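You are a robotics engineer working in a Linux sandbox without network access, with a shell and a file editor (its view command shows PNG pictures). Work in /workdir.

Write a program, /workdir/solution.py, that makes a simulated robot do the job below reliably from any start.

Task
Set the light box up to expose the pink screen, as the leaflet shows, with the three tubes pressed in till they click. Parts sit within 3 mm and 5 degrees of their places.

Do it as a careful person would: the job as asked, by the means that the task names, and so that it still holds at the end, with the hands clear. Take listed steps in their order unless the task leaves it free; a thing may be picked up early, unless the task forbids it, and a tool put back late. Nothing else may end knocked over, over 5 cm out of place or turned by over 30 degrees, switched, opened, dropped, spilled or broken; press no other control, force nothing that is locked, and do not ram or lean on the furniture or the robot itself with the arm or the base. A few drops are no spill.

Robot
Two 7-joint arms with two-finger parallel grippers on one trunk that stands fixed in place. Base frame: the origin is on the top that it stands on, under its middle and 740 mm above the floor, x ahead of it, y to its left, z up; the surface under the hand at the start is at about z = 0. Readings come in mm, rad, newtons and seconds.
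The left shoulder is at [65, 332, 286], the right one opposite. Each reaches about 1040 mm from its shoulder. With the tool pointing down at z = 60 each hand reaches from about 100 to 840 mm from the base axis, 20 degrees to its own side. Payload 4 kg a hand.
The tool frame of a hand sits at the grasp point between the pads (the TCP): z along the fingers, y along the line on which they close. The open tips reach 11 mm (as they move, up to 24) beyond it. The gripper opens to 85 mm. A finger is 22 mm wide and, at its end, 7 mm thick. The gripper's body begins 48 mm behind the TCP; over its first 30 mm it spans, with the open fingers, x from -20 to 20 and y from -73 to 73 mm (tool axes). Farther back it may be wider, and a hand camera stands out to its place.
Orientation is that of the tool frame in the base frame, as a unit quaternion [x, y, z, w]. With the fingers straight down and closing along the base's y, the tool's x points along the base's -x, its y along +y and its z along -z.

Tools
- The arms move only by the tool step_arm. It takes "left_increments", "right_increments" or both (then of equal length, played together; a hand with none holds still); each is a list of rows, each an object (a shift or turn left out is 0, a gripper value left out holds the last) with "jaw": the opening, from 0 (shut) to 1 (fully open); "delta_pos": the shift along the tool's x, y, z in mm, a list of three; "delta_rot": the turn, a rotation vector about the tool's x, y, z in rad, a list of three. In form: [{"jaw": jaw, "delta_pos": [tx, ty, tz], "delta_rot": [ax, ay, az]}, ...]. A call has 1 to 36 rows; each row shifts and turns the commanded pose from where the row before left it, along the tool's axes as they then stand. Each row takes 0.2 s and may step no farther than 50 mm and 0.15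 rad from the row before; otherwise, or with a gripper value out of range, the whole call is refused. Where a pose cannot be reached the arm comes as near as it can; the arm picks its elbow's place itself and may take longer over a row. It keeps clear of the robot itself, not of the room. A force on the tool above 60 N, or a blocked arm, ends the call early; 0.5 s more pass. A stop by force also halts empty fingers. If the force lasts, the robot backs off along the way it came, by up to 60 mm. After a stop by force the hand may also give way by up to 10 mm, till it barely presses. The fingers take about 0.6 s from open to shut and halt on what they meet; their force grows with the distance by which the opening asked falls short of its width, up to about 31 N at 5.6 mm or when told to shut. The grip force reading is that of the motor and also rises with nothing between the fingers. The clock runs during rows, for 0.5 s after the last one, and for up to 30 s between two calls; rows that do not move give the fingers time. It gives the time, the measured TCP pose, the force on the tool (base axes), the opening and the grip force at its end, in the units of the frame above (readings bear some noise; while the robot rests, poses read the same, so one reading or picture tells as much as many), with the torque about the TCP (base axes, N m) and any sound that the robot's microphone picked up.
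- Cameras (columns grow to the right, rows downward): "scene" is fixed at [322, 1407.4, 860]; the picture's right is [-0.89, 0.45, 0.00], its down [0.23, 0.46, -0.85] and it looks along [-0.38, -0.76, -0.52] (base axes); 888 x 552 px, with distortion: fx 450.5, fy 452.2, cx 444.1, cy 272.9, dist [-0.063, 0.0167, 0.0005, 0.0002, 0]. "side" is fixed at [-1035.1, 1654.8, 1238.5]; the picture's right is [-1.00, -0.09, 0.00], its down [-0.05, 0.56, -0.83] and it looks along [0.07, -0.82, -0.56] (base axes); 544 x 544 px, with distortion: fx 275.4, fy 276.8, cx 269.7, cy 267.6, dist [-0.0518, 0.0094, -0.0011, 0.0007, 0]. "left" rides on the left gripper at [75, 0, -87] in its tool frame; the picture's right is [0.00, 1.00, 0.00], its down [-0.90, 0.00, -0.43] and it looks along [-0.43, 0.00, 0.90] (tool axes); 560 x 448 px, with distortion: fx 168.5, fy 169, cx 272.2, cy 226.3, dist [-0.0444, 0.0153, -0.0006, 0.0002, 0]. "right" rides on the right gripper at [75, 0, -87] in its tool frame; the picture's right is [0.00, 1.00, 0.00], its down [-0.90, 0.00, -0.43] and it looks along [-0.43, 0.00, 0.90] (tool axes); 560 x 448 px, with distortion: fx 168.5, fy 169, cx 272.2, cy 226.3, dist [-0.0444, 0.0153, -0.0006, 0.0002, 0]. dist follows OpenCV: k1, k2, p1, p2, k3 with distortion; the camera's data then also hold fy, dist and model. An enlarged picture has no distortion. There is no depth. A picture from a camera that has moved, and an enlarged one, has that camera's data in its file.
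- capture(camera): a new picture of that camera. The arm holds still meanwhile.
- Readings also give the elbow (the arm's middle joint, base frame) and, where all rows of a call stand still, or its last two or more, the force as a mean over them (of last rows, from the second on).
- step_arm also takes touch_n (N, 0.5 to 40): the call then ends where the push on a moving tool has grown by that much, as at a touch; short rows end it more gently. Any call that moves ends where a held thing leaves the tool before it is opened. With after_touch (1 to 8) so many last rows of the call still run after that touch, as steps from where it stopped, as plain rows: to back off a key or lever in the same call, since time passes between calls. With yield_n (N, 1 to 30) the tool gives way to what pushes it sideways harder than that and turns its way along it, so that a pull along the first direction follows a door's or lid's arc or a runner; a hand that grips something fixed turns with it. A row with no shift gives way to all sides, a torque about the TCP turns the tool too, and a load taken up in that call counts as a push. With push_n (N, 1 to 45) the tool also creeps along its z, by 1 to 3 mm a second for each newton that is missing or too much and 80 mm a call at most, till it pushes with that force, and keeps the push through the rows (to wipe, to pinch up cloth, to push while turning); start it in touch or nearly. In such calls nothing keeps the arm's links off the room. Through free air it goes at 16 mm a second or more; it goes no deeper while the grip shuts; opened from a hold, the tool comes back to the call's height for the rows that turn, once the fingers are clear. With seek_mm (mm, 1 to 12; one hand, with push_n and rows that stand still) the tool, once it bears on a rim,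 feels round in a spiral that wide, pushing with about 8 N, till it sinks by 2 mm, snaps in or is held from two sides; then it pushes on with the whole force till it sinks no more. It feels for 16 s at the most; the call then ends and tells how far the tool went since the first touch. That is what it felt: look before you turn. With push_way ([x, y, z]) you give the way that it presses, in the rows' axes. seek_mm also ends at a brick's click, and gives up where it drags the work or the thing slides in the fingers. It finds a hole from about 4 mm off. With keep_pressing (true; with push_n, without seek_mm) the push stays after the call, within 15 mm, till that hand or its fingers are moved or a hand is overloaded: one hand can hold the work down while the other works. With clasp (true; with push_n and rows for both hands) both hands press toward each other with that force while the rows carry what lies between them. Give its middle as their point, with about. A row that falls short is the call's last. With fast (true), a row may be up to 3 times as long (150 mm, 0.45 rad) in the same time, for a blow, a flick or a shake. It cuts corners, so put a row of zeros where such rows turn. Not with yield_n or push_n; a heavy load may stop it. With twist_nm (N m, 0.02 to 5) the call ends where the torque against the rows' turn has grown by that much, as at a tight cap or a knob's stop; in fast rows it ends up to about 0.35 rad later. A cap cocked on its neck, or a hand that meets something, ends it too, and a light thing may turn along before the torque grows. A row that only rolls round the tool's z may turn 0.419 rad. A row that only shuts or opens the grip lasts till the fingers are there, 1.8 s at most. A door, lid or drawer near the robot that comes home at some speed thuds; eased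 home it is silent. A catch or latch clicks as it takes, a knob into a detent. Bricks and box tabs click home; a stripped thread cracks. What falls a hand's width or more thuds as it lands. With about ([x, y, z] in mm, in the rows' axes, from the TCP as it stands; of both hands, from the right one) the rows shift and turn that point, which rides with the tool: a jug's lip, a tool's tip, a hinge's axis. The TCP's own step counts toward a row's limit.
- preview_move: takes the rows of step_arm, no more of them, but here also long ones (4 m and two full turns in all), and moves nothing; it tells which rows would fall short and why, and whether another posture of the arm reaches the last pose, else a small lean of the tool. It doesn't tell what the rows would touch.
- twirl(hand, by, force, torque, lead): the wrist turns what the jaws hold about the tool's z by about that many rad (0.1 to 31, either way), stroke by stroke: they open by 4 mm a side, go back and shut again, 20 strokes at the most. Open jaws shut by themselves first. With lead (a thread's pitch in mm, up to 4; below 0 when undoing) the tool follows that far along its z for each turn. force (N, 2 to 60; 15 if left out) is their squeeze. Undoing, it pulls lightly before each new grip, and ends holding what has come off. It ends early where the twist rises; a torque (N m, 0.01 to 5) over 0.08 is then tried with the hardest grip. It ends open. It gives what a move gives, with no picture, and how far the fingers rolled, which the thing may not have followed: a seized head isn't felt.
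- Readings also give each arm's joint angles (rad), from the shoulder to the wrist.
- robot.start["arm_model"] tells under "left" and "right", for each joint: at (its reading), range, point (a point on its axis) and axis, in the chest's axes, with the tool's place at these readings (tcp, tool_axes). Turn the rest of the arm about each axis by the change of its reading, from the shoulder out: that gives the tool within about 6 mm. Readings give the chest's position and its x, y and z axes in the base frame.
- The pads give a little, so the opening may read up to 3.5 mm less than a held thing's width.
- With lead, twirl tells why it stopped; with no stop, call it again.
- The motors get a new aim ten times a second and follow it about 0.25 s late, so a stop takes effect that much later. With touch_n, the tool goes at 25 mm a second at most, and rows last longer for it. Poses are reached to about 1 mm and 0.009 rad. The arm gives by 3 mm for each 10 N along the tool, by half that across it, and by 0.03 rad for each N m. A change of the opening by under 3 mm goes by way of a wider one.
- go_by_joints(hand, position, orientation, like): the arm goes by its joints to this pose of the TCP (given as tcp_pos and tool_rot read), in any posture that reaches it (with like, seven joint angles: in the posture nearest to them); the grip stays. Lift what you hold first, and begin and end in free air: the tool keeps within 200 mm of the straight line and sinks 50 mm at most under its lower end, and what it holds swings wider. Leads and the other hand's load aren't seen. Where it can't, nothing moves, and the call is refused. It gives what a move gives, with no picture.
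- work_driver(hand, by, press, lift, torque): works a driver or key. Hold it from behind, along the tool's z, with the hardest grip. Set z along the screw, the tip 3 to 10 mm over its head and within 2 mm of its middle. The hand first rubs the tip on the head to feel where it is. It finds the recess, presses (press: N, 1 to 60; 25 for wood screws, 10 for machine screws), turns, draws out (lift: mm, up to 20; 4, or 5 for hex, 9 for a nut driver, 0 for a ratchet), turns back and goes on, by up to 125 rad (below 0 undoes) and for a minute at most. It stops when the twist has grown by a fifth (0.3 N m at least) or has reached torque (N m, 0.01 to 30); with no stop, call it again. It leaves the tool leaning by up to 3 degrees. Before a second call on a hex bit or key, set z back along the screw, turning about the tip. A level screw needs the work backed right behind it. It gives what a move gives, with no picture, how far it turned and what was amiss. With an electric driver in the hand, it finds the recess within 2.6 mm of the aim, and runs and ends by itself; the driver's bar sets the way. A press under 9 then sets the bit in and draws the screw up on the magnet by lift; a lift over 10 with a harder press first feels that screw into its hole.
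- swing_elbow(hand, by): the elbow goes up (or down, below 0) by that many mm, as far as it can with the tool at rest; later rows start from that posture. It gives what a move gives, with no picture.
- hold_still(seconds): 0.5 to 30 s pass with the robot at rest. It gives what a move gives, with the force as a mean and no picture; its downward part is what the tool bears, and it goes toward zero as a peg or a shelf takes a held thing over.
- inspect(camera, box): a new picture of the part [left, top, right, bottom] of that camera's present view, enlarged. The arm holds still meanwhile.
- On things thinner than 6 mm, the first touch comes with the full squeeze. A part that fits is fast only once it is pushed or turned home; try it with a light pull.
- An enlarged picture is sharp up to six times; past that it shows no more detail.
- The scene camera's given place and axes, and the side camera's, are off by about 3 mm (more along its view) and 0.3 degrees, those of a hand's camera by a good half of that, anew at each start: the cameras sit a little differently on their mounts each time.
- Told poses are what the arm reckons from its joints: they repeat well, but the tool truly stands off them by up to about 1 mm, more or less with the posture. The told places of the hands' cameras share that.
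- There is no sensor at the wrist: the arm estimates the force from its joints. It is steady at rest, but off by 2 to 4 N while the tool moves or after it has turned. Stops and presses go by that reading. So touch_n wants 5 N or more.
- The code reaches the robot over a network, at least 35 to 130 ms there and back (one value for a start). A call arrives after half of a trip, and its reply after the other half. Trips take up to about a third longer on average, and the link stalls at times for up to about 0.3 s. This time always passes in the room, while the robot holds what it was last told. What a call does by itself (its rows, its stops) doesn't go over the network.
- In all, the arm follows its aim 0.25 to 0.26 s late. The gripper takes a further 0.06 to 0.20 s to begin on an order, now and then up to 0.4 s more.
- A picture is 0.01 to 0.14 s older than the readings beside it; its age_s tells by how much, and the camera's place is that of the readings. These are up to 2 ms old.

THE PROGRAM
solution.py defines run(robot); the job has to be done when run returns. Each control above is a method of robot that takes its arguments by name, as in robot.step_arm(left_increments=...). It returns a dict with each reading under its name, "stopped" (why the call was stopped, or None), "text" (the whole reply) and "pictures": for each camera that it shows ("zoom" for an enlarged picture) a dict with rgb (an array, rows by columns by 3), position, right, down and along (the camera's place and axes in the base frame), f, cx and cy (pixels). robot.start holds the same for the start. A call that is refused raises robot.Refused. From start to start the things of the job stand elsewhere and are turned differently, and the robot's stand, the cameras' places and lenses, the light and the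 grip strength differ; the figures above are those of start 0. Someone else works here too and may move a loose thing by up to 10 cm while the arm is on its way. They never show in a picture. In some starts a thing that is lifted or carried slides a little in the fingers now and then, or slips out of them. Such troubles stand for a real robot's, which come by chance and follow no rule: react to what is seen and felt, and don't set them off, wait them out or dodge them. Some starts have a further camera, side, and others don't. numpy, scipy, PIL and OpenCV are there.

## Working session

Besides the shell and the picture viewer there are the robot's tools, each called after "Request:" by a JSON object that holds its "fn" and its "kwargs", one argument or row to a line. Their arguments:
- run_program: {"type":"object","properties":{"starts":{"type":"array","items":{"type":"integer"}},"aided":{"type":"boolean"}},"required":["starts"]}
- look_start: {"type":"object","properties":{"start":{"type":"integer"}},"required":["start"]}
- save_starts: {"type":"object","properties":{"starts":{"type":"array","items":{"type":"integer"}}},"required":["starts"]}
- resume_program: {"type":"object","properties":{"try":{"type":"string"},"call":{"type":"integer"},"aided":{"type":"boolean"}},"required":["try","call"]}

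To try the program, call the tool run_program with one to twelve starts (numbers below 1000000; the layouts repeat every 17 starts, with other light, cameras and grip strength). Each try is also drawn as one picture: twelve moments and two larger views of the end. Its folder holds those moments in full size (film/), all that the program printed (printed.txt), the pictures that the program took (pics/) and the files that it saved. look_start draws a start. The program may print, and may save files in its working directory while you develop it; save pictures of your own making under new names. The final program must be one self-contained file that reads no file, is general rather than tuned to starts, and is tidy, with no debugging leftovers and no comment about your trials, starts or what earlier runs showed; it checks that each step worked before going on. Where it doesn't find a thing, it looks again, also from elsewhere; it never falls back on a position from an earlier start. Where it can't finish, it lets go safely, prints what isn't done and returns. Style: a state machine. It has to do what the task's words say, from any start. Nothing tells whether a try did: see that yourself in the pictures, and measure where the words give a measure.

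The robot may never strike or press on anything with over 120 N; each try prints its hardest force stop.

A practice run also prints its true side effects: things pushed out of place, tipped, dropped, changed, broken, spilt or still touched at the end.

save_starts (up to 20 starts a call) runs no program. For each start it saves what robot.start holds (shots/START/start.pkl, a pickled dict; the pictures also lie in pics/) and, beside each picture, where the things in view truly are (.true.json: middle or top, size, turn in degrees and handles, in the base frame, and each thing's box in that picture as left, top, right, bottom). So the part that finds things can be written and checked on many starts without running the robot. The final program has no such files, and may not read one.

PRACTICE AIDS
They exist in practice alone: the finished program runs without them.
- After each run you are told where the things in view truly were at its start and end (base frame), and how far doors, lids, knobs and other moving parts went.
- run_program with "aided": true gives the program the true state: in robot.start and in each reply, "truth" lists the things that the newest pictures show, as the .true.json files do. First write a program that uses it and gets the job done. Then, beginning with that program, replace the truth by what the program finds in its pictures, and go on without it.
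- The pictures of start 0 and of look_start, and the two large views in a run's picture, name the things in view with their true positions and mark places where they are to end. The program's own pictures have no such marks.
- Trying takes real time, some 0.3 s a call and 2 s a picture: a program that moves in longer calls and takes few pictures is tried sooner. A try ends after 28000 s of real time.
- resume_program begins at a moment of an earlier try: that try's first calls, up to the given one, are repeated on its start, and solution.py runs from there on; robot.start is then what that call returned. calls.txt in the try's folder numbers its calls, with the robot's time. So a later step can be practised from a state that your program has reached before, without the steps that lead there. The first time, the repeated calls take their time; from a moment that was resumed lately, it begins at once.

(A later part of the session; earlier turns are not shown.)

```bash
cd /workdir; cat src/p3_vision.py src/p3b_fallen.py
```

```text
# ---------------------------------------------------------------- pictures

NOMINAL_MOUNT = make_pose(np.array([[0, 1, 0], [-0.9025, 0, -0.4307], [-0.4307, 0, 0.9025]]).T, (75.1, 0, -87.5))
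RAY_STEPS = np.array([1.5, 3, 5, 8, 11, 15, 19, 24, 30, 37, 45, 54, 64, 75, 87, 100])


def ramp(values, low, high):
    return np.clip((values - low) / (high - low), 0, 1)


def sample(image, pixels):
    """The image's values at pixel positions of any array shape."""
    flat = pixels.reshape(len(pixels), -1, 2).astype(np.float32)
    values = cv2.remap(image, flat, None, cv2.INTER_LINEAR, borderMode=cv2.BORDER_REPLICATE)
    return values.reshape(pixels.shape[:-1] + image.shape[2:])


class View:
    """A hand camera's picture, with the camera's pose and what the gripper hides."""
    MASK_SCALE, MASK_MIDDLE = 170, 320

    def __init__(self, picture, tool, mount, opening=None):
        self.pose = tool @ mount
        self.eye = self.pose[:3, 3]
        self.rgb = picture["rgb"]
        self.tones = 16 * np.sqrt(self.rgb.astype(np.float32))
        self.focus = np.array([picture["f"], picture.get("fy", picture["f"])])
        self.middle = np.array([picture["cx"], picture["cy"]])
        self.dist = np.zeros(5) if picture.get("dist") is None else picture["dist"]
        self.hidden = np.zeros((2 * self.MASK_MIDDLE,) * 2, np.uint8)
        if opening is not None:
            self.hide(tool, gripper_blocks(opening))

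    def hide(self, pose, blocks):
        """Takes the blocks at that pose out of what the picture shows."""
        covered = np.zeros_like(self.hidden)
        for block in blocks:
            cells = self.MASK_MIDDLE + self.MASK_SCALE * self.slopes(apply(pose, list(itertools.product(*block))))
            cv2.fillConvexPoly(covered, cv2.convexHull(np.rint(cells).astype(np.int32)), 1)
        self.hidden = self.hidden | cv2.dilate(covered, np.ones((5, 5), np.uint8))

    def without(self, things):
        view = copy.copy(self)
        for thing in things:
            view.hide(thing.pose, thing.shape.blocks or [thing.shape.bounds])
        return view

    def slopes(self, points):
        local = apply(inverse(self.pose), points)
        return np.clip(local[..., :2] / np.maximum(local[..., 2:], 1.0), -5, 5)

    def pixels(self, points):
        x, y = np.moveaxis(self.slopes(points), -1, 0)
        k1, k2, p1, p2, k3 = self.dist
        r2 = x * x + y * y
        bend = 1 + r2 * (k1 + r2 * (k2 + r2 * k3))
        bent = np.stack([x * bend + 2 * p1 * x * y + p2 * (r2 + 2 * x * x),
                         y * bend + 2 * p2 * x * y + p1 * (r2 + 2 * y * y)], -1)
        return self.middle + self.focus * bent

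    def shows(self, points, things=()):
        """Which points lie in the picture and behind neither the gripper nor these things."""
        pixels = self.pixels(points)
        shown = ((pixels > 3) & (pixels < np.array(self.rgb.shape[1::-1]) - 4)).all(-1)
        cells = (self.MASK_MIDDLE + self.MASK_SCALE * self.slopes(points)).astype(int).clip(0, len(self.hidden) - 1)
        shown &= self.hidden[cells[..., 1], cells[..., 0]] == 0
        for thing in things:
            if shown.any():
                rays = points[shown, None] + unit(self.eye - points[shown])[:, None] * RAY_STEPS[:, None]
                gaps = thing.distance(rays.reshape(-1, 3), opaque_only=True)
                shown[shown] = gaps.reshape(len(rays), -1).min(1) > -0.2
        return shown

    @cached_property
    def colours(self):
        """For each named colour, how much each pixel has of it, judged against the table's wood."""
        logs = np.log(cv2.GaussianBlur(self.rgb.astype(np.float32), (0, 0), 0.7) + 4)
        tints = np.dstack([logs[..., 0] - logs[..., 1], logs[..., 2] - logs[..., 1], logs.mean(2)])
        wood = tints[(abs(tints[..., 0] - 0.2) < 0.15) & (abs(tints[..., 1] + 0.33) < 0.15)]
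        wood = np.median(wood[wood[:, 2] >= np.median(wood[:, 2])], 0) if len(wood) > 500 else (0.19, -0.33, 4.95)
        red, blue, light = np.moveaxis((tints - wood).astype(np.float32), 2, 0)
        neutral = ramp(blue, 0.08, 0.18) * ramp(blue, 0.55, 0.45) * ramp(red, 0.05, -0.04) * ramp(red, -0.35, -0.28)
        return {"grey": neutral,
                "paper": neutral * ramp(light, -0.35, -0.1),
                "purple": ramp(blue, 0.45, 0.65) * ramp(red, 0.32, 0.24) * ramp(red, -0.2, -0.1),
                "pink": ramp(blue, 0.3, 0.45) * ramp(red, 0.12, 0.28),
                "wood": ramp(abs(blue + 0.03), 0.2, 0.12) * ramp(abs(red - 0.03), 0.15, 0.1) * ramp(light, -0.6, -0.3),
                "brown": ramp(red - blue - light / 3, 0.1, 0.22) * ramp(red, 0.3, 0.2) * ramp(red, 0.0, 0.04),
                "dim": 0.2 + 0.8 * ramp(light, -0.2, -0.8),
                "dark": ramp(light, -0.7, -1.2),
                "light": ramp(light, -0.2, 0.0)}


# ---------------------------------------------------------------- fitting shapes to pictures

def edge_matches(view, thing, others, reach, keep=4):
    """The steps in the picture within reach (mm) of each of the thing's visible edge points.

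    Gives, a row for each: the point, the way across its edge, the steps' offsets that way,
    their strengths, and the width of a pixel there.
    """
    eye = apply(inverse(thing.pose), view.eye)
    edges = thing.shape.edges_from(eye)
    across = np.cross(edges[:, 1], unit(edges[:, 0] - eye))
    usable = (np.linalg.norm(across, axis=1) > 0.3) & view.shows(apply(thing.pose, edges[:, 0]), [thing, *others])
    if not usable.any():
        return np.empty((0, 3)), np.empty((0, 3)), np.empty((0, keep)), np.empty((0, keep)), np.empty(0)
    points, tangents, darker = np.moveaxis(edges[usable], 1, 0)
    across = unit(across[usable])
    pixels, ahead, aside = (view.pixels(apply(thing.pose, points + 0.1 * way)) for way in (0, tangents, across))
    along = unit(ahead - pixels)
    normal = along[:, ::-1] * (1, -1)
    scale = ((aside - pixels) * normal).sum(1) / 0.1
    normal, scale = normal * np.sign(scale)[:, None], np.abs(scale)
    span = int(np.clip(reach * np.median(scale), 3, 45)) + 3
    steps = np.arange(-span, span + 0.1, 0.5)
    strips = (pixels[:, None, None] + normal[:, None, None] * steps[:, None, None]
              + along[:, None, None] * np.array([-1.5, 0, 1.5])[:, None])
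    slope = 2 * gaussian_filter1d(sample(view.tones, strips).mean(2), 1.5, axis=1, order=1)
    brightening = slope.mean(2)
    size = np.sqrt(brightening ** 2 + 4 * ((slope - brightening[..., None]) ** 2).mean(2))
    size *= brightening * np.sign((darker * across).sum(1))[:, None] <= 0
    before, at, after = size[:, 3:-5], size[:, 4:-4], size[:, 5:-3]
    peaks = np.where((at > before) & (at >= after), at, 0)
    offsets = steps[4:-4] + 0.25 * (before - after) / np.minimum(before - 2 * at + after, -1e-6)
    best = np.argsort(-peaks, 1)[:, :keep]
    peaks, offsets = (np.take_along_axis(values, best, 1) for values in (peaks, offsets))
    return points, across, offsets.clip(-span, span) / scale[:, None], peaks ** 2 / (peaks ** 2 + 4.0 ** 2), 1 / scale


def fit(thing, views, spread, others=(), slack=0.2, pivot=np.eye(4)):
    """The thing at the pose near its own at which its edges lie best on those in the views.

    spread holds the expected errors of the pose (3 in mm, 3 in degrees) along and about the axes
    of pivot, a frame given in the thing's own; slack (mm) is how far the views may disagree.
    The score is the share of edge points found.
    """
    spread = np.r_[spread[:3], np.radians(spread[3:])] + 1e-4
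    lever = np.abs(apply(inverse(pivot), thing.shape.edges[:, 0])).max()
    reach = 2 * np.hypot(spread[:3].max(), 0.7 * lever * spread[3:].max())
    pose, score = thing.pose, 0.0
    for reach, tries in ((reach, 40), (reach / 3, 8), (0, 1)):
        found = [edge_matches(view, Thing(thing.shape, pose), others, reach + 2 * slack) for view in views]
        points, across, offsets, strength, pixel = (np.concatenate(parts) for parts in zip(*found))
        if len(points) < 15:
            return Thing(thing.shape, thing.pose, 0.0)
        across = across @ pivot[:3, :3]
        motion = np.hstack([across, np.cross(apply(inverse(pivot), points), across)])
        now, first = pose @ pivot, thing.pose @ pivot
        drift = np.r_[apply(inverse(now), first[:3, 3]), rotation_between(now, first)]
        changes = np.random.default_rng(0).normal(size=(tries, 6)) * spread * (1 if tries > 8 else 0.3)
        changes[0] = 0
        noise = np.hypot(0.5 * pixel, slack)
        for blur in reach / 5 * 0.7 ** np.arange(10):
            width = np.hypot(noise, blur)
            misses = offsets - (changes @ motion.T)[..., None]
            likely = strength * np.exp(-0.5 * (misses / width[:, None]) ** 2)
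            weights = 0.25 * likely / (likely.sum(2, keepdims=True) + 0.15) / noise[:, None] ** 2
            normal = (motion.T * weights.sum(2)[:, None]) @ motion + np.diag(spread ** -2)
            pull = (weights * offsets).sum(2) @ motion + drift / spread ** 2
            changes = np.linalg.solve(normal, pull[..., None])[..., 0]
        merit = 0.25 * np.log(likely.max(2) + 0.15).sum(1) - 0.5 * (((changes - drift) / spread) ** 2).sum(1)
        best = merit.argmax()
        pose = now @ shift(*changes[best, :3]) @ turn(changes[best, 3:], 1.0) @ inverse(pivot)
        score = likely[best].max(1).mean()
    return Thing(thing.shape, pose, score)


def colour_match(thing, views, others=()):
    """How well the thing's spots have their colours in the views (0 to 1)."""
    shares = []
    for colour, points, wanted in thing.shape.spots:
        points = apply(thing.pose, points)
        values = [sample(view.colours[colour], view.pixels(points[shown])) for view in views
                  for shown in [view.shows(points, [thing, *others])] if shown.any()]
        share = np.concatenate(values).mean() if values else 0.3
        shares.append(0.1 + 0.9 * (share if wanted else 1 - share))
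    return float(np.exp(np.log(shares).mean()))


def calibrate_mount(pictures):
    """Where a camera sits on its hand, from the outline of the open gripper in its pictures."""
    views = [View(picture, np.eye(4), NOMINAL_MOUNT) for picture in pictures]
    fingers = fit(Thing(FINGERS, np.eye(4)), views, (1.5, 1.5, 2.2, 0.15, 0.15, 0.15), slack=0.08)
    return inverse(fingers.pose) @ NOMINAL_MOUNT if fingers.score > 0.3 else NOMINAL_MOUNT


# ---------------------------------------------------------------- searching

CELL = 2.5
TABLE_AREA = ((-60, 760), (-720, 820))


def features(view, points, colours):
    """What the view shows at a grid of points: the edges' doubled directions, and these colours."""
    pixels = view.pixels(points)
    tones = cv2.GaussianBlur(sample(view.tones, pixels), (0, 0), 0.6)
    dx, dy = np.gradient(tones, axis=(0, 1))
    doubled = np.dstack([(dx * dx - dy * dy).mean(2), (2 * dx * dy).mean(2)])
    doubled /= np.linalg.norm(doubled, axis=2, keepdims=True) + 6.0 ** 2
    return np.dstack([doubled] + [sample(view.colours[name], pixels) for name in colours])


def plan_view(views, area, height, colours):
    """The views' features merged into one map from straight above."""
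    xs, ys = (np.arange(low, high, CELL) for low, high in area)
    points = np.stack(np.meshgrid(xs, ys, [height], indexing="ij"), -1)[:, :, 0]
    layers, total = 0, 1e-4
    for view in views:
        weight = (view.shows(points) * unit(view.eye - points)[..., 2].clip(0) ** 6)[..., None]
        layers, total = layers + weight * features(view, points, colours), total + weight
    return cv2.GaussianBlur((layers / total).astype(np.float32), (0, 0), 0.8)


def stencil(shape, yaw):
    """What plan_view holds around the shape when it lies at that yaw."""
    edges = shape.edges_from(1000 * Z)
    edges = edges[(abs(edges[:, 0, 2] - shape.top) < 11.5) & (abs(edges[:, 1, 2]) < 0.5)]
    angles = 2 * (np.arctan2(edges[:, 1, 1], edges[:, 1, 0]) + yaw)
    marks = [(edges[:, 0], 0, -np.cos(angles) / len(edges)), (edges[:, 0], 1, -np.sin(angles) / len(edges))]
    marks += [(points, 2 + shape.colours.index(colour), (2 if wanted else -2) / len(points) / len(shape.spots))
              for colour, points, wanted in shape.spots]
    half = int(max(np.hypot(*points[:, :2].T).max() for points, _, _ in marks) / CELL) + 2
    cells = np.zeros((2 + len(shape.colours), 2 * half + 1, 2 * half + 1), np.float32)
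    for points, layer, weights in marks:
        rows, columns = np.rint(half + apply(turn(Z, yaw), points)[:, :2] / CELL).astype(int).T
        np.add.at(cells[layer], (rows, columns), weights)
    return cells


def likely_poses(shape, views, area, level, count):
    """The best few poses of the shape, lying flat with its origin at that level."""
    layers = np.moveaxis(plan_view(views, area, level + shape.top, shape.colours), 2, 0).copy()
    match = np.array([sum(cv2.filter2D(layer, -1, cells, borderType=cv2.BORDER_CONSTANT)
                          for layer, cells in zip(layers, stencil(shape, yaw))) for yaw in shape.turns])
    best, poses = match.max(0), []
    for _ in range(count):
        row, column = np.unravel_index(best.argmax(), best.shape)
        yaw = shape.turns[match[:, row, column].argmax()]
        poses.append(shift(area[0][0] + row * CELL, area[1][0] + column * CELL, level) @ turn(Z, yaw))
        cv2.circle(best, (int(column), int(row)), 6 if shape in (TUBE, RING, LYING_RING) else 12, -1.0, -1)
    return poses


def outline(thing):
    return apply(thing.pose, thing.shape.edges[:, 0])


def best_views(thing, views, others, count=3):
    """The views that show the thing most fully and from nearest."""
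    points = outline(thing)[::3]
    worth = [view.shows(points, others).mean() / np.linalg.norm(view.eye - thing.position) ** 2 for view in views]
    return [views[i] for i in np.argsort(worth)[::-1][:count] if worth[i] > 0]


def confirm(thing, views, spread, others=()):
    """The thing fitted to the best of the views and scored by its edges and colours."""
    views = best_views(thing, views, others)
    if not views:
        return Thing(thing.shape, thing.pose, 0.0)
    fits = []
    for leeway in (1, 0.3):           # a wide fit may catch on a neighbour's edges, as the colours then show
        fitted = fit(thing, views, np.multiply(spread, leeway), others, slack=0.6 if len(views) > 1 else 0.25)
        shown = min(max(view.shows(points, others).mean() for view in views)
                    for points in (outline(fitted), apply(fitted.pose, thing.shape.spots[0][1])))
        match = colour_match(fitted, views, others)
        fits.append(Thing(thing.shape, fitted.pose, fitted.score * match * ramp(shown, 0, 0.4)))
        if match > 0.8:
            break
    return max(fits, key=lambda fitted: fitted.score)


# ---------------------------------------------------------------- searching for a part that lies askew

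def cells_of(points):
    """The cells of the table under the points."""
    return tuple(((points[..., axis] - low) / CELL).astype(np.int32).clip(0, int((high - low) / CELL) - 1)
                 for axis, (low, high) in enumerate(TABLE_AREA))


def relief(things):
    """The height of these things over the table, by cells."""
    heights = np.zeros([int((high - low) / CELL) for low, high in TABLE_AREA], np.float32)
    for thing in things:
        points = apply(thing.pose, thing.shape.filling)
        np.maximum.at(heights, cells_of(points), points[:, 2])
    return cv2.morphologyEx(heights, cv2.MORPH_CLOSE, np.ones((3, 3)))


def placed(points, poses):
    """The points at each of many poses."""
    poses = poses.astype(np.float32)
    return points.astype(np.float32) @ poses[:, :3, :3].transpose(0, 2, 1) + poses[:, None, :3, 3]


def nudged(poses, shifts, turns):
    """Many poses, each shifted and turned on its spot."""
    poses = poses.copy()
    poses[:, :3, :3] = Rotation.from_rotvec(turns).as_matrix() @ poses[:, :3, :3]
    poses[:, :3, 3] += shifts
    return poses


def settled(shape, poses, heights):
    """The poses of the shape's middle after it has sunk onto that relief and tipped to rest."""
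    points = shape.supports - shape.middle
    size = np.linalg.norm(points, axis=1).max()
    for tip in np.r_[np.full(5, 0.2), 0.15 * 0.8 ** np.arange(11), 0]:
        world = placed(points, poses)
        gaps = world[..., 2] - heights[cells_of(world)]
        least = gaps.min(1, keepdims=True)
        bearing = np.exp(np.maximum((least - gaps) / np.float32(0.3 + 0.15 * tip * size), -30))
        levers = (bearing[:, None] @ world)[:, 0] / bearing.sum(1, keepdims=True) - poses[:, :3, 3]
        poses = nudged(poses, -least * Z, tip * unit(np.cross(levers, Z)))
    return poses


def feature_map(view, colours):
    """The view's features without distortion, and as a last layer where it shows anything."""
    slopes = (np.mgrid[:len(view.hidden), :len(view.hidden)].T - view.MASK_MIDDLE) / view.MASK_SCALE
    points = apply(view.pose, 100 * np.dstack([slopes, np.ones(slopes.shape[:2])]))
    shown = view.shows(points)[..., None]
    return np.dstack([features(view, points, colours) * shown, shown]).astype(np.float32)


def likeness(shape, poses, views, maps):
    """How much the views' feature maps look like the shape with its middle at each of the poses."""
    def some(points, count):
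        return points[np.linspace(0, len(points) - 1, min(count, len(points))).astype(int)]

    def cells(points, local):
        seen = placed(points - shape.middle, local)
        return View.MASK_MIDDLE + View.MASK_SCALE * seen[..., :2] / np.maximum(seen[..., 2:], 1)

    edges = some(shape.edges_from(1000 * Z), 80)
    sums, shown = np.zeros((2, 1 + len(shape.spots), len(poses)))
    for view, layers in zip(views, maps):
        local = inverse(view.pose) @ poses
        at = cells(edges[:, 0], local)
        u, v = np.moveaxis(unit(cells(edges[:, 0] + edges[:, 1], local) - at), -1, 0)
        values = sample(layers, at)
        sums[0] += ((u * u - v * v) * values[..., 0] - 2 * u * v * values[..., 1]).mean(1)
        shown[0] += values[..., -1].mean(1)
        for row, (colour, points, wanted) in enumerate(shape.spots, 1):
            values = sample(layers, cells(some(points, 12), local)).mean(1)
            share = values[:, 2 + shape.colours.index(colour)]
            sums[row] += share if wanted else values[:, -1] - share
            shown[row] += values[:, -1]
    shares = sums / (shown + 0.5)
    return shares[0] + 0.5 * np.exp(np.log(0.05 + shares[1:].clip(0)).mean(0))


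def fallen_poses(shape, views, place, others, count=10):
    """The best few poses of a part that may have fallen onto or against the other things near a place."""
    random = np.random.default_rng()
    around = grid(*[(middle - 100, middle + 100) for middle in place[:2]], (30, 30), step=40)
    views = sorted(views, key=lambda view: np.linalg.norm(view.eye - place) / (0.1 + view.shows(around).mean()))[:4]
    heights, sharp = relief(others), [feature_map(view, shape.colours) for view in views]
    seeds, maps = [], [cv2.GaussianBlur(layers, (0, 0), 2.0) for layers in sharp]
    for batch, scatter in enumerate(np.geomspace(50, 220, 50)):
        poses = nudged(np.tile(shift(*place), (2000, 1, 1)), random.normal(0, scatter, (2000, 3)) * (1, 1, 0),
                       random.normal(0, 1.5 * (shape is PAD and batch % 2), (2000, 3)))
        poses = settled(shape, nudged(poses, 0, random.uniform(0, 2 * np.pi, (2000, 1)) * Z), heights)
        seeds += list(poses[likeness(shape, poses, views, maps).argsort()[-6:]])
    poses = np.array(seeds)
    for blur, step in ((2.0, 5), (2.0, 4), (1.5, 3), (1.5, 2.5), (1.0, 2), (1.0, 1.5), (0.7, 1), (0.7, 0.7)):
        maps = [cv2.GaussianBlur(layers, (0, 0), blur) for layers in sharp]
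        changes = random.normal(0, step, (len(poses), 40, 6)) * (np.arange(40) > 0)[:, None]
        tried = nudged(poses.repeat(40, 0), changes.reshape(-1, 6)[:, :3],
                       changes.reshape(-1, 6)[:, 3:] / shape.bounds[0, 1])
        scores = likeness(shape, tried, views, maps).reshape(-1, 40)
        poses = tried.reshape(-1, 40, 4, 4)[np.arange(len(poses)), scores.argmax(1)]
    best = []
    for pose in poses[np.argsort(-scores.max(1))]:
        if all(gap_between(pose, other)[0] > 6 for other in best) and len(best) < count:
            best.append(pose)
    return [pose @ shift(*-shape.middle) for pose in best]
```

```bash
cd /workdir; cat src/p4_planning.py src/p5_arm.py
```

```text
# ---------------------------------------------------------------- reach and clearance

def posture(hand, tool):
    """The arm's joint angles for that tool pose with the elbow up, or None if out of reach."""
    side = SIDES[hand]
    wrist = apply(tool, -309.5 * Z) - (60, side * 330, 286)
    span, heading = np.linalg.norm(wrist), np.arctan2(wrist[1], wrist[0])
    if not 255 < span < 718:
        return None
    elbow = np.arccos((span ** 2 - 420 ** 2 - 314 ** 2) / (2 * 420 * 314))
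    shoulder = np.arccos(wrist[2] / span) - np.arctan2(314 * np.sin(elbow), 420 + 314 * np.cos(elbow))
    rest = (turn(Z, heading) @ turn(Y, shoulder + elbow))[:3, :3].T @ tool[:3, :3]
    return np.array([-side * heading, shoulder, 0, elbow, side * np.arctan2(rest[1, 2], rest[0, 2]),
                     np.arccos(rest[2, 2].clip(-1, 1)), side * np.arctan2(-rest[2, 1], rest[2, 0])])


def strain(hand, tool):
    """How awkward that pose is for the arm: 0 when free, infinite at a joint's limit or by the other arm."""
    joints = posture(hand, tool)
    if joints is None:
        return np.inf
    apart = np.linalg.norm(apply(tool, [-60 * Z, -300 * Z])[:, :2] - (60, -SIDES[hand] * 330), axis=1).min()
    nearness = np.array([ramp(abs(joints[0]), 1.7, 2.6), ramp(joints[3], 2.25, 2.5), ramp(joints[3], 0.9, 0.3),
                         ramp(abs(joints[4]), 1.0, 2.4), ramp(joints[5], 0.45, 0.12), ramp(joints[5], 1.7, 2.0),
                         ramp(abs(joints[6]), 2.3, 2.85), ramp(apart, 210, 138)])
    return np.inf if nearness.max() >= 1 else 2 * (nearness ** 2).sum()


@lru_cache(maxsize=64)
def hand_points(opening):
    """Points all over the hand and wrist in the tool frame, and the room that each needs."""
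    tip = finger_reach(opening)
    camera_parts = [((-56, -33), (-17, 17), (-122, -85)), ((40, 99), (-20, 20), (-140, -82)),
                    ((0, 80), (-46, 46), (-165, -140))]
    points = np.concatenate([grid(*block, step=4.5 if block[2][1] > tip - 10 else 13)
                             for block in gripper_blocks(opening) + camera_parts])
    wrist = -np.arange(125, 340, 20)[:, None] * Z
    room = np.r_[np.minimum(0.8 + 0.05 * (tip - points[:, 2]), 6), np.full(len(wrist), 48)]
    return np.r_[points, wrist], room


def room_around(points, things, needed=0.0):
    """The least room that these points have to spare over the table and beside the things."""
    gaps = [points[:, 2]] + [thing.distance(points) for thing in things]
    return float((np.min(gaps, 0) - needed).min())


def hand_room(tool, opening, things):
    points, room = hand_points(round(opening))
    return room_around(apply(tool, points), things, room)


def raised(pose, height):
    return shift(z=height) @ pose


def backed_off(tool, distance):
    return tool @ shift(z=-distance)


def sweep(start, goal, long_way, timing, bulge):
    """Poses from start to goal; the tool turns about the vertical the short or the long way."""
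    *_, z, w = Rotation.from_matrix(goal[:3, :3] @ start[:3, :3].T).as_quat(canonical=True)
    yaw = 2 * np.arctan2(z, w)
    yaw -= np.copysign(2 * np.pi, yaw) * long_way
    unturned = turn(Z, -yaw) @ goal
    distance, angle = gap_between(start, goal)
    poses = []
    for share in np.linspace(0, 1, int(max((distance + bulge) / 20, max(angle, abs(yaw)) / 0.1)) + 2):
        turned = np.interp(share, (0, 0.5, 1), (0, timing, 1))
        pose = turn(Z, yaw * turned) @ blend(start, unturned, turned)
        pose[:3, 3] = start[:3, 3] + share * (goal[:3, 3] - start[:3, 3]) + bulge * np.sin(np.pi * share) * X
        poses.append(pose)
    return poses


def route(hand, start, goal, opening, things, load=None):
    """Poses that lead the hand to goal, low but well clear of all things, or None.

    load is the held thing in the tool frame. Near the ends, less room is asked where they have less.
    """
    def room(tool):
        spare = hand_room(tool, opening, things)
        return spare if load is None else min(spare, room_around(apply(tool @ load.pose, load.shape.skin), things))

    def clear(tool):
        eased = [spare - 2 + 0.1 * np.linalg.norm(tool[:2, 3] - end[:2, 3]) for end, spare in at_ends]
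        return room(tool) > min(12.0, *eased)

    at_ends = [(start, room(start)), (goal, room(goal))]
    for extra in (0, 25, 50, 80, 120, 170):
        ends = [raised(pose, max(0, min(start[2, 3], goal[2, 3]) + extra - pose[2, 3])) for pose in (start, goal)]
        for bulge, timing, long_way in itertools.product((0, 80, 170, -70), (0.5, 0.1, 0.9), (0, 1)):
            poses = sweep(*ends, long_way, timing, bulge)
            if all(strain(hand, pose) < np.inf for pose in poses[2:]) and all(map(clear, poses)):
                return poses + [goal]
    return None


# ---------------------------------------------------------------- grips

Grip = namedtuple("Grip", "cost pose width opening")
Plan = namedtuple("Plan", "cost hand grip goal")
HOVER, LIFT = 70.0, 30.0


def grip_at(cost, point, yaw, depth, width, gap, pitch=0, roll=0):
    """A grip whose fingertips end depth beyond a point of the part; angles in degrees."""
    pose = (shift(*point) @ turn(Z, np.radians(yaw)) @ turn(Y, np.radians(180 + pitch)) @ turn(X, np.radians(roll))
            @ shift(z=depth - finger_reach(width)))
    return Grip(cost + (pitch / 16) ** 2 + (roll / 10) ** 2 + (gap < 5), pose, width, width + 2 * gap)


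def deepest(depth, pitch):
    """The depth at which a leaning fingertip's lower corner goes that deep."""
    return (depth - 11 * abs(np.sin(np.radians(pitch)))) / np.cos(np.radians(pitch))


def tube_grips(gap):
    return [grip_at((x / 22) ** 2 + 0.8 * (5.5 - depth), (x, 0, 0), yaw, deepest(depth, pitch), 15, gap, pitch, roll)
            for x in (0, 12, -12, 24, -24, 38, -38, 52, -52, 64, -64) for yaw in (0, 180) for depth in (5.5, 3)
            for pitch in (0, 12, -12, 24, -24, 38, -38) for roll in (0, 12, -12)]


def bar_grips(cost, middle, depth, width, gap):
    return [grip_at(cost + (x / 12) ** 2, (x, side * middle[0], middle[1]), yaw, deepest(depth, pitch), width, gap, pitch)
            for side in (1, -1) for yaw in (0, 180) for x in (0, 12, -12, 25, -25) for pitch in (0, 12, -12, 24, -24)]


def glass_grips(gap):
    """Mainly across a corner of the frame, since the glass's weight can lever a bar out of a weak grip."""
    return bar_grips(12, (79, GLASS.top), 10.4, 12, gap) + [
        grip_at(0.5 * (y < 0) + abs(pitch) / 5, (x * 104.8, y * 74.5, GLASS.top), yaw - x * y * 55,
                deepest(10.2, pitch), 36.8, gap, pitch)
        for x in (1, -1) for y in (1, -1) for yaw in (0, 180) for pitch in (0, 10, -10)]


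def screen_grips(gap):
    return bar_grips(0, (61.5, SCREEN.top), 11.3, 20, gap)


def pad_grips(gap):
    return [grip_at(0.3 * (1 - side * np.cos(np.radians(yaw))), (side * PEG_X, 0, PEG_TOP - 15), yaw,
                    deepest(17, pitch), 15.4, gap, pitch)
            for side in (1, -1) for yaw in range(0, 360, 30) for pitch in range(-45, 46, 15)]


def ring_grips(gap):
    """From above; and for a ring on its side, across it or by its faces."""
    standing = [grip_at(0.2 * (11 - depth), (0, 0, 17), yaw, deepest(depth, pitch), 42, gap, pitch)
                for yaw in range(0, 360, 15) for depth in (11, 4) for pitch in range(-45, 46, 15)]
    across = [grip_at(8, (0, 0, 0), yaw, 10, 42, gap, pitch, roll)
              for yaw in (0, 180) for pitch in (0, 15, -15, 30, -30) for roll in (0, 15, -15)]
    by_faces = [grip_at(12, (0, 0, 0), yaw, 8, 28, gap, pitch) for yaw in (90, 270) for pitch in (0, 20, -20, 40, -40)]
    lying = [grip._replace(pose=inverse(AS_RING) @ grip.pose) for grip in across + by_faces]
    return standing + lying


@lru_cache(maxsize=None)
def grips_for(shape):
    """The ways to hold a part, the best first, each with a wide and a narrow gap beside the open fingers."""
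    grips = {TUBE: tube_grips, GLASS: glass_grips, SCREEN: screen_grips, PAD: pad_grips, RING: ring_grips}[shape]
    return sorted(grips(8) + grips(3.5), key=lambda grip: grip.cost)


def rolled_upright(pose, down=-Z):
    """A tube's pose rolled about its length so that its z is as opposed to down as it can be."""
    side = unit(np.cross(pose[:3, 0], down))
    return make_pose(np.stack([pose[:3, 0], side, np.cross(pose[:3, 0], side)], 1), pose[:3, 3])


def on_its_side(shape, pose):
    return shape is RING and abs(pose[2, 2]) < 0.55


def alike_poses(shape, pose):
    """The poses in which the part lies just as it does at pose."""
    if on_its_side(shape, pose):
        return [pose, pose @ FLIP]
    yaws = range(0, 360, 30) if shape is RING else (0,) if shape in (GLASS, BOX) else (0, 180)
    return [pose @ turn(Z, np.radians(yaw)) for yaw in yaws]


def tool_for(shape, goal, grip_pose):
    """The tool's pose that brings a part held so to goal; a tube is rolled till the tool stands upright."""
    if shape is TUBE:
        goal = goal @ inverse(rolled_upright(np.eye(4), grip_pose[:3, 2]))
    return goal @ grip_pose


def visit_cost(hand, tool, opening, things, rises):
    """How awkward it is to come to that tool pose and to leave it; infinite if the hand cannot."""
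    poses = [tool, backed_off(tool, HOVER), raised(tool, rises)]
    cost = max(strain(hand, pose) for pose in poses)
    if cost == np.inf:
        return cost
    for pose in poses + [raised(tool, rises / 2)]:
        if hand_room(pose, opening, things) < 0:
            return np.inf
    beside = min(hand_room(raised(tool, 2) @ shift(*way), opening, things) for way in (2 * X + 2 * Y, -2 * X - 2 * Y))
    return cost + 1.5 * (beside < 0)


def best_goal(hand, part, grip, goals, things, budget):
    """The cheapest (cost, pose) within the budget of the goals to which the part can be carried in that grip."""
    best = (budget, None)
    lifted, load = raised(part.pose @ grip.pose, LIFT), Thing(part.shape, inverse(grip.pose))
    for cost, goal in goals:
        tool = tool_for(part.shape, goal, grip.pose)
        cost += visit_cost(hand, tool, grip.width + 8, things, HOVER) if cost < best[0] else 0
        if cost < best[0] and route(hand, lifted, raised(tool, HOVER), grip.width, things, load):
            best = (cost, goal)
    return best


def plan_move(part, goals, others, ready=None, shunned=()):
    """The best hand, grip and goal for moving the part to one of the (cost, pose) goals, or None.

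    The ready hand is preferred. Grips near a shunned (hand, tool pose), where something went wrong, cost more.
    """
    best = Plan(np.inf, None, None, None)
    for grip in grips_for(part.shape):
        if grip.cost >= best.cost:
            break
        tool = part.pose @ grip.pose
        alike = [hand for hand, pose in shunned if np.all(np.less(gap_between(tool, pose), (20, 0.5)))]
        for hand, side in SIDES.items():
            cost = grip.cost + 1.5 * alike.count(hand) + 0.4 * (hand != ready) + max(0, -side * tool[1, 3] / 300)
            cost += visit_cost(hand, tool, grip.opening, [part, *others], LIFT) if cost < best.cost else 0
            if cost < best.cost - 0.05:
                extra, goal = best_goal(hand, part, grip, goals, others, best.cost - cost)
                best = best if goal is None else Plan(cost + extra, hand, grip, goal)
    return best if best.hand else None


def staging_goals(part, others):
    """(cost, pose) places near the box, on the table or a board, where the part can be put down.

    A ring on its side is best stood up, or set on its edge so that it tips onto its face.
    """
    heights = relief(others)
    near, around = (cv2.dilate(heights, np.ones((size, size))) for size in (13, 41))
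    box = next(thing for thing in others if thing.shape is BOX)
    goals = []
    for x, y, yaw in itertools.product(range(170, 500, 30), range(-330, 331, 30), range(0, 360, 45)):
        pose = shift(x, box.position[1] + y) @ turn(Z, np.radians(yaw))
        cells = cells_of(apply(pose, part.shape.supports))
        uneven = np.ptp(heights[cells]) > 2
        if near[cells].max() < BOARD_TOP + 2 and not (uneven and part.shape in (TUBE, RING)):
            cost = gap_between(pose, part.pose)[0] / 300 + 2 * uneven + 2 * (around[cells].max() > BOARD_TOP + 2)
            goals.append((cost, raised(pose, heights[cells].max() - part.shape.bounds[2, 0])))
    goals = sorted(goals, key=lambda goal: goal[0])[:80]
    if on_its_side(part.shape, part.pose):
        standing, on_edge, lying = np.eye(4), shift(z=12) @ turn(Y, 0.6), shift(z=21) @ AS_RING
        goals = [(cost + extra, pose @ way @ flip) for extra, way in ((0, standing), (1, on_edge), (10, lying))
                 for cost, pose in goals for flip in (np.eye(4), FLIP)]
    return goals


def grip_cost(part, others):
    """The cost of the best grip that a hand has room for."""
    return next((grip.cost for grip in grips_for(part.shape) for hand in HANDS
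                 if visit_cost(hand, part.pose @ grip.pose, grip.opening, [part, *others], LIFT) < np.inf), np.inf)


def push_starts(flat, others):
    """(cost, hand, tool pose), the best first, of shut fingers behind the -x end of a tube that lies at flat."""
    starts = []
    for yaw, skew, aside, roll in itertools.product((0, 90, 180, 270), (0, 15, -15), (0, 5, -5, 9, -9, 12, -12),
                                                    (0, 10, -10, 20, -20)):
        behind = TUBE.bounds[0, 1] + (16 if yaw % 180 == 0 else 18) + abs(skew) / 8
        depth = 3 - abs(roll) / 6
        start = flat @ turn(X, np.radians(roll)) @ grip_at(0, (-behind, aside, 0), yaw + skew, depth, 0, 0).pose
        if hand_room(start, 0, others) > 0:
            cost = (aside / 6) ** 2 + abs(roll) / 10 + abs(skew) / 15 + (yaw % 180 > 0)
            starts += [(cost + visit_cost(hand, start, 0, others, LIFT), hand, start) for hand in HANDS]
    return sorted((start for start in starts if start[0] < np.inf), key=lambda start: start[0])


def plan_push(tube, others):
    """(hand, start, end) of the best push with shut fingers that slides a hemmed-in tube along its length."""
    tall = [thing for thing in others if thing.shape not in (TUBE_BOARD, PAD_BOARD, TUBE)]
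    best = (np.inf, None)
    for way in (0, np.pi):
        flat = shift(*tube.position) @ turn(Z, yaw_of(tube.pose) + way)
        starts = push_starts(flat, others)[:12]
        for length in (40, 80, 120, 160, 200) if starts else ():
            slide = [shift(*(share * length * flat[:3, 0])) for share in np.linspace(0, 1, 7)]
            if min(thing.distance(apply(step @ tube.pose, TUBE.skin)).min() for step in slide for thing in tall) < -1.5:
                break
            afterwards = length / 40 + grip_cost(Thing(TUBE, slide[-1] @ tube.pose), others)
            for cost, hand, start in starts:
                cost += afterwards + max(visit_cost(hand, step @ start, 0, others, LIFT) for step in slide[1:])
                best = min(best, (cost, (hand, start, slide[-1] @ start)), key=lambda pair: pair[0])
    return best[1]


# ---------------------------------------------------------------- one arm

GIVE = 0.3                            # mm that a pressing hand gives for each newton
HIGH = 250.0                          # from this height on, a hand may go by its joints
PARKS = {hand: pointing_down(80, side * 545, 340, np.pi) for hand, side in SIDES.items()}
OPEN_ROOM = {hand: pointing_down(370, side * 200, 330, np.pi) for hand, side in SIDES.items()}


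class Arm:
    """Moves one hand, works its gripper and takes pictures with its camera."""

    def __init__(self, robot, hand):
        self.robot, self.hand = robot, hand
        self.mount = NOMINAL_MOUNT
        self.parked = False
        self.reply = robot.start
        self.aim = self.pose          # the commanded pose, as well as it is known
        self.clicked = False          # whether a click was heard, and no pop since
        self.clicks = 0               # all clicks heard, less the pops

    def reading(self, name):
        return self.reply[f"{self.hand}_{name}"]

    @property
    def pose(self):
        return make_pose(Rotation.from_quat(self.reading("tool_rot")).as_matrix(), self.reading("tcp_pos"))

    @property
    def width(self):
        return self.reading("width")

    @property
    def push(self):
        """The upward force on the tool."""
        return self.reading("contact_force")[2]

    def ask(self, control, **arguments):
        """The reply of one of the robot's controls, with note taken of the sounds in it."""
        try:
            reply = getattr(self.robot, control)(**arguments)
        except self.robot.Refused as refusal:
            raise Trouble(f"{control} was refused: {refusal}") from refusal
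        heard = " ".join(line for line in reply["text"].splitlines() if line.startswith("heard"))
        for sound in re.findall("snap|click|pop", heard):
            self.clicked = sound != "pop"
            self.clicks += 1 if self.clicked else -1
        return reply

    def call(self, control, **arguments):
        """Runs a control that gives readings; tells why it was stopped, if it was."""
        self.reply = self.ask(control, **arguments)
        if self.reply["stopped"]:
            self.aim = self.pose
        return self.reply["stopped"]

    def rest(self):
        self.call("hold_still", seconds=0.5)

    def follow(self, poses, step=25.0, **guard):
        """Leads the tool through the poses; tells whether a guard's touch ended that early."""
        aims = [self.aim]
        for pose in poses:
            distance, angle = gap_between(aims[-1], pose)
            count = int(np.ceil(max(distance / step, angle / 0.14) - 1e-3))
            aims += [blend(aims[-1], pose, (k + 1) / count) for k in range(count)]
        rows = [{"delta_pos": apply(inverse(a), b[:3, 3]).tolist(), "delta_rot": rotation_between(a, b).tolist()}
                for a, b in zip(aims, aims[1:])]
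        self.parked = False
        for first in range(0, len(rows), 36):
            increments = {f"{self.hand}_increments": rows[first:first + 36]}
            if len(poses) > 2 and "fall short" in self.ask("preview_move", **increments)["text"]:
                raise Trouble(f"the {self.hand} arm cannot follow that way")
            stopped = self.call("step_arm", **increments, **guard)
            if stopped and guard and "as much as was asked" in stopped:
                return True
            if stopped:
                raise Trouble(stopped)
            self.aim = aims[min(first + 36, len(rows))]
        return False

    def go(self, *poses, within=1.5):
        """Moves through free air and makes sure that the tool arrives at the last pose.

        Small misses are mostly the joints' play, so they are only partly corrected.
        """
        for way in [poses] + [poses[-1:]] * 3:
            self.follow(way)
            distance, angle = gap_between(self.pose, poses[-1])
            self.aim = blend(self.aim, self.pose, 0.4 if distance < 2 and angle < 0.02 else 1)
            if distance < within and angle < within / 100 or distance > 25 or angle > 0.2:
                break
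        if distance > 3 or angle > 0.03:
            raise Trouble(f"the {self.hand} hand fell {distance:.0f} mm and {np.degrees(angle):.0f} degrees short")

    def feel(self, goal, force=6.0):
        """Moves slowly toward goal till the push grows by that force; gives the way that is left."""
        self.follow([goal], step=3.0, touch_n=force)
        return gap_between(self.pose, goal)[0]

    def press(self, force):
        """Presses down with about that force, and takes it off again."""
        aim, height = self.aim, self.pose[2, 3]
        self.follow([raised(aim, -GIVE * force)], step=2)
        self.follow([raised(aim, self.pose[2, 3] - height)])

    def ease(self, rest_push):
        """Draws back till the tool no longer presses on what is under it."""
        for _ in range(3):
            if self.push - rest_push > 2.5:
                self.follow([raised(self.aim, GIVE * min(self.push - rest_push, 30))])

    def jump(self, goal):
        """Goes by the joints to a pose high over the table, with the elbow up."""
        joints = posture(self.hand, goal)
        self.parked = False
        stopped = self.call("go_by_joints", hand=self.hand, position=goal[:3, 3].tolist(),
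                            orientation=Rotation.from_matrix(goal[:3, :3]).as_quat().tolist(),
                            **({} if joints is None else {"like": joints.tolist()}))
        self.aim = self.pose
        if stopped or gap_between(self.pose, goal)[0] > 8:
            raise Trouble(stopped or f"the {self.hand} hand was held up on its way")

    def fly(self, goal):
        """Jumps to goal, by way of the open room before the shoulder if the direct way fails."""
        try:
            self.jump(goal)
        except Trouble:
            self.jump(OPEN_ROOM[self.hand])
            self.jump(goal)

    def set_jaws(self, opening):
        if abs(opening - self.width) > 1 or opening == 0:
            self.call("step_arm", **{f"{self.hand}_increments": [{"jaw": float(np.clip(opening / 85, 0, 1))}] * 2})

    def picture(self):
        self.rest()
        return self.ask("capture", camera=self.hand)["pictures"][self.hand]

    def look(self, closely_at=None):
        """A view from where the hand is, and an enlarged one of the points closely_at if given."""
        views = [View(self.picture(), self.pose, self.mount, self.width)]
        points = [] if closely_at is None else closely_at[views[0].shows(closely_at)]
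        if len(points):
            pixels = views[0].pixels(points)
            low, high = (pixels.min(0) - 14).clip(0), np.minimum(pixels.max(0) + 14, views[0].rgb.shape[1::-1])
            zoom = self.ask("inspect", camera=self.hand, box=[int(value) for value in (*low, *high)])
            views.append(View(zoom["pictures"]["zoom"], self.pose, self.mount, self.width))
        return views
```

```bash
cd /workdir; cat dev/tail.py dev/show.py dev/build.sh dev/sum.py dev/ed.py
```

```text
# ======== DEV ONLY
import pickle as _pk, time as _time, sys as _sys
np.set_printoptions(suppress=True,precision=1,linewidth=200)
_LOG=open('log.txt','w'); _T0=_time.process_time(); _JOB=[None]; _NV=[0]; _FITS=[]
def _log(*a): print(*a,file=_LOG,flush=True)
def _d(t): return f'{t.shape.name} {t.position} yaw {np.degrees(yaw_of(t.pose)):.1f} tilt {np.degrees(tilt_of(t.pose) if t.shape is not TUBE else np.arcsin(t.pose[2,0])):.1f} sc {t.score:.2f}'
_vi=View.__init__
def _v(self,picture,tool,mount,opening=None):
    _vi(self,picture,tool,mount,opening); self.id=None
    if opening is not None:
        self.id=_NV[0]; _NV[0]+=1; p=dict(picture); p['rgb']=cv2.imencode('.png',p['rgb'])[1]; _pk.dump((p,tool,mount,opening),open(f'v{self.id:03d}.pkl','wb'))
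View.__init__=_v
_fit=fit
def fit(thing,views,spread,others=(),**kw):
    r=_fit(thing,views,spread,others,**kw); who=_sys._getframe(1).f_code.co_name
    if who not in('confirm','calibrate_mount'):
        who=who.replace('<genexpr>','held').replace('<listcomp>','pins')
        dd=inverse(thing.pose)@r.pose
        _log(f'   fit#{len(_FITS)} {who} v{[v.id for v in views]}',_d(r),'d',dd[:3,3],np.degrees(rotation_between(thing.pose,r.pose)))
        _rec(thing,r,views,spread,others)
    return r
def _nm(sh): return 'tube board' if sh is TUBE_BOARD else 'pad board' if sh is PAD_BOARD else sh.name
def _rec(a,r,views,spread,others):
    _FITS.append((_nm(a.shape),a.pose.copy(),r.pose.copy(),[v.id for v in views],spread,[(_nm(o.shape),o.pose.copy()) for o in others])); _pk.dump(_FITS,open('fits.pkl','wb'))
_search=search
def search(shape,views,area,others,levels,guesses=(),**k):
    if not views: return []
    r=_search(shape,views,area,others,levels,guesses,**k)
    _log(f'   search#{len(_FITS)} {_nm(shape)} v{views[0].id}-{views[-1].id}:',' | '.join(_d(t)[len(shape.name):] for t in r[:SOUGHT[shape].count+1]))
    g=Thing(shape,guesses[0] if len(guesses) else np.eye(4)); _rec(g,r[0] if r else g,views,SOUGHT[shape].spread,others); return r
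_call=Arm.call
def _c(self,control,**kw):
    r=_call(self,control,**kw)
    if control!='hold_still' or 'heard' in self.reply['text']:
        rows=kw.get(self.hand+'_increments',[]); q=self.reading('joint angles')
        _log(f"  {self.reply['t']:.1f} {self.hand[0]} {control[:4]} {len(rows)}{'J' if rows and 'jaw' in rows[0] else ''}{' T%g'%kw['touch_n'] if 'touch_n' in kw else ''} {self.reading('tcp_pos')} F{self.reading('contact_force')} w{self.width} G{self.reading('grip_force'):.0f} q3={q[2]:.1f} q7={q[6]:.1f} e{self.reading('elbow')[2]:.0f}",('TOUCH' if 'as much as was asked' in (r or '') else (r or '')[:200]),*[l for l in self.reply['text'].splitlines() if l.startswith('heard')])
    return r
Arm.call=_c
def _wrap(n):
    f=getattr(Job,n)
    def g(self):
        _log(f'== {n} {self.part.shape.name if self.part else ""} cpu {_time.process_time()-_T0:.0f}')
        try: r=f(self)
        except Trouble as e: _log('!! TROUBLE',e); raise
        if n=='choose' and self.plan and r:
            p=self.plan; z=p.grip.pose[:3,2]; _log('   plan',_d(self.part),p.hand,f'cost {p.cost:.1f} at',p.grip.pose[:3,3]+24*z,f'lean {np.degrees(np.arccos(-z[2])):.0f} open {p.grip.opening}','staging' if self.staging else '',p.goal[:3,3])
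        if n in('seat','check') and self.plan: _log('   misfit',np.round(misfit(self.part.shape,self.part.pose,self.plan.goal),2))
        return r
    g.__name__=n; setattr(Job,n,g)
for _n in 'survey choose push approach grip carry put_down align seat release check recover finish press centre make_room sight_pins withdraw look_around'.split():
    if hasattr(Job,_n): _wrap(_n)
_TRUE={}
_ask=Arm.ask
def _a(self,control,**kw):
    r=_ask(self,control,**kw)
    if control=='capture' and r.get('truth'):
        t=r['truth']; t=t['things'] if isinstance(t,dict) else t
        for x in t: _TRUE.setdefault(x['name'],{})[tuple(x['centre'])]=x
    return r
Arm.ask=_a
_sv=Job.survey
def _s(self):
    _TRUE.clear()
    try: return _sv(self)
    finally:
        key={'tube':'lamp tube','film glass':'framed film glass','screen':'coated screen','pad':'pressure pad','ring':'ring weight'}[self.step.shape.name]
        if _TRUE: _log('   TRUE',[(x['centre'],x['yaw'],x['tilt']) for x in _TRUE.get(key,{}).values()])
        _log('   BELIEF',[(apply(t.pose,t.shape.bounds.mean(1)).round().tolist(),round(np.degrees(yaw_of(t.pose))),round(np.degrees(tilt_of(t.pose))),round(float(t.score),2)) for t in self.all_of(self.step.shape) if t not in self.seated])
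        _pk.dump(([(_nm(t.shape),t.pose,t.score,self.seated.get(t)) for t in self.things],self.step.shape.name),open(f'world{self.surveys:02d}.pkl','wb'))
_s.__name__='survey'; Job.survey=_s
"""show.py RUNDIR fitidx... -> /tmp/show.png  (guess red, result green)"""
import sys; sys.path.insert(0,'/workdir/dev')
from lib import *
SH={s.name:s for s in (BOX,TUBE,GLASS,SCREEN,PAD,RING,TUBE_BOARD,PAD_BOARD,LEAFLET,STAND)}; SH['tube board']=TUBE_BOARD; SH['pad board']=PAD_BOARD
def rundir(a): return sorted(glob.glob(f'/workdir/runs/{a}*'))[0]+'/' if '_' not in a else f'/workdir/runs/{a.replace("_","_start")}/'
def loadview(d,i):
    p,tool,mount,op=pickle.load(open(d+f'v{i:03d}.pkl','rb')); p['rgb']=cv2.imdecode(p['rgb'],1); return View(p,tool,mount,op)
def loadfit(d,k):
    n,g,r,vs,sp,ot=pickle.load(open(d+'fits.pkl','rb'))[k]
    return Thing(SH[n],g),Thing(SH[n],r),[loadview(d,i) for i in vs],sp,[Thing(SH[a],b) for a,b in ot]
if __name__=='__main__':
    d=rundir(sys.argv[1]); ims=[]
    for k in sys.argv[2:]:
        if k[0]=='v':
            v=loadview(d,int(k[1:])); im=v.rgb[:,:,::-1]; s=700/im.shape[1]; im=cv2.resize(im,None,fx=s,fy=s); cv2.putText(im,k,(5,20),0,0.7,(0,255,255),2); ims.append(im); continue
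        only=None
        if ':' in k: k,only=k.split(':'); only=[int(x) for x in only.split(',')]
        g,r,vs,sp,ot=loadfit(d,int(k))
        for j,v in enumerate(vs):
            if only is not None and j not in only and j-len(vs) not in only: continue
            px=v.pixels(apply(r.pose,r.shape.skin)); H,W=v.rgb.shape[:2]
            lo=(px.min(0)-25).clip(0,(W-40,H-40)); hi=np.minimum(np.maximum(px.max(0)+25,lo+40),(W,H))
            s=min(700/(hi[0]-lo[0]),560/(hi[1]-lo[1]),5)
            im=draw(v,[r],ot,scale=s)[int(lo[1]*s):int(hi[1]*s),int(lo[0]*s):int(hi[0]*s)].copy()
            cv2.putText(im,f'{k}:{j}',(5,20),0,0.7,(0,255,255),2); ims.append(im)
    cols=2 if len(ims)>1 else 1
    h=max(i.shape[0] for i in ims); w=max(i.shape[1] for i in ims)
    out=np.zeros((h*((len(ims)+cols-1)//cols),w*cols,3),np.uint8)
    for n,i in enumerate(ims): out[n//cols*h:n//cols*h+i.shape[0],n%cols*w:n%cols*w+i.shape[1]]=i
    cv2.imwrite('/tmp/show.png',out); print(out.shape)
#!/bin/bash
# build.sh [final | drops SALT "{'tube':2,...}"]
cd /workdir
if [ "$1" = final ]; then cat src/p*.py > solution.py
elif [ "$1" = drops ]; then (cat src/p*.py dev/tail.py; echo "_SALT=$2; _NDROP=$3"; cat dev/drops.py) > solution.py
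else cat src/p*.py dev/tail.py > solution.py; fi
python -c "import ast;ast.parse(open('solution.py').read())" && wc -l solution.py
"""sum.py RUN : one-line digests of each start's log"""
import sys,glob,re
for d in sorted(glob.glob(f'/workdir/runs/{sys.argv[1]}_start*'),key=lambda d:int(d.split('start')[-1])):
    L=open(d+'/log.txt').read().splitlines(); out=[]
    e=min([int(m) for l in L for m in re.findall(r' e(\d+)',l)] or [0])
    F=max([max(abs(float(x)) for x in m.split(',')) for l in L for m in re.findall(r'F\[([^\]]*)\]',l)] or [0])
    st=[l.split()[1] for l in L if l.startswith('==')]
    print(d.split('/')[-1],f'elbow>={e} F<={F}',{k:st.count(k) for k in ('survey','choose','push','put_down','align','press')},L[-1].split()[0])
    for i,l in enumerate(L):
        if 'TROUBLE' in l or 'stopped' in l or ('heard' in l and not re.search('heard: (snap|pop)$',l)): print('    ',i+1,l.strip()[:200])
def edit(p,*pairs):
    s=open(p).read()
    for a,b in pairs:
        assert s.count(a)==1,(p,s.count(a),a[:70])
        s=s.replace(a,b)
    open(p,'w').write(s)
def between(p,a,b,new):
    s=open(p).read(); i=s.index(a); j=s.index(b,i) if b else len(s); open(p,'w').write(s[:i]+new+s[j:])
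```

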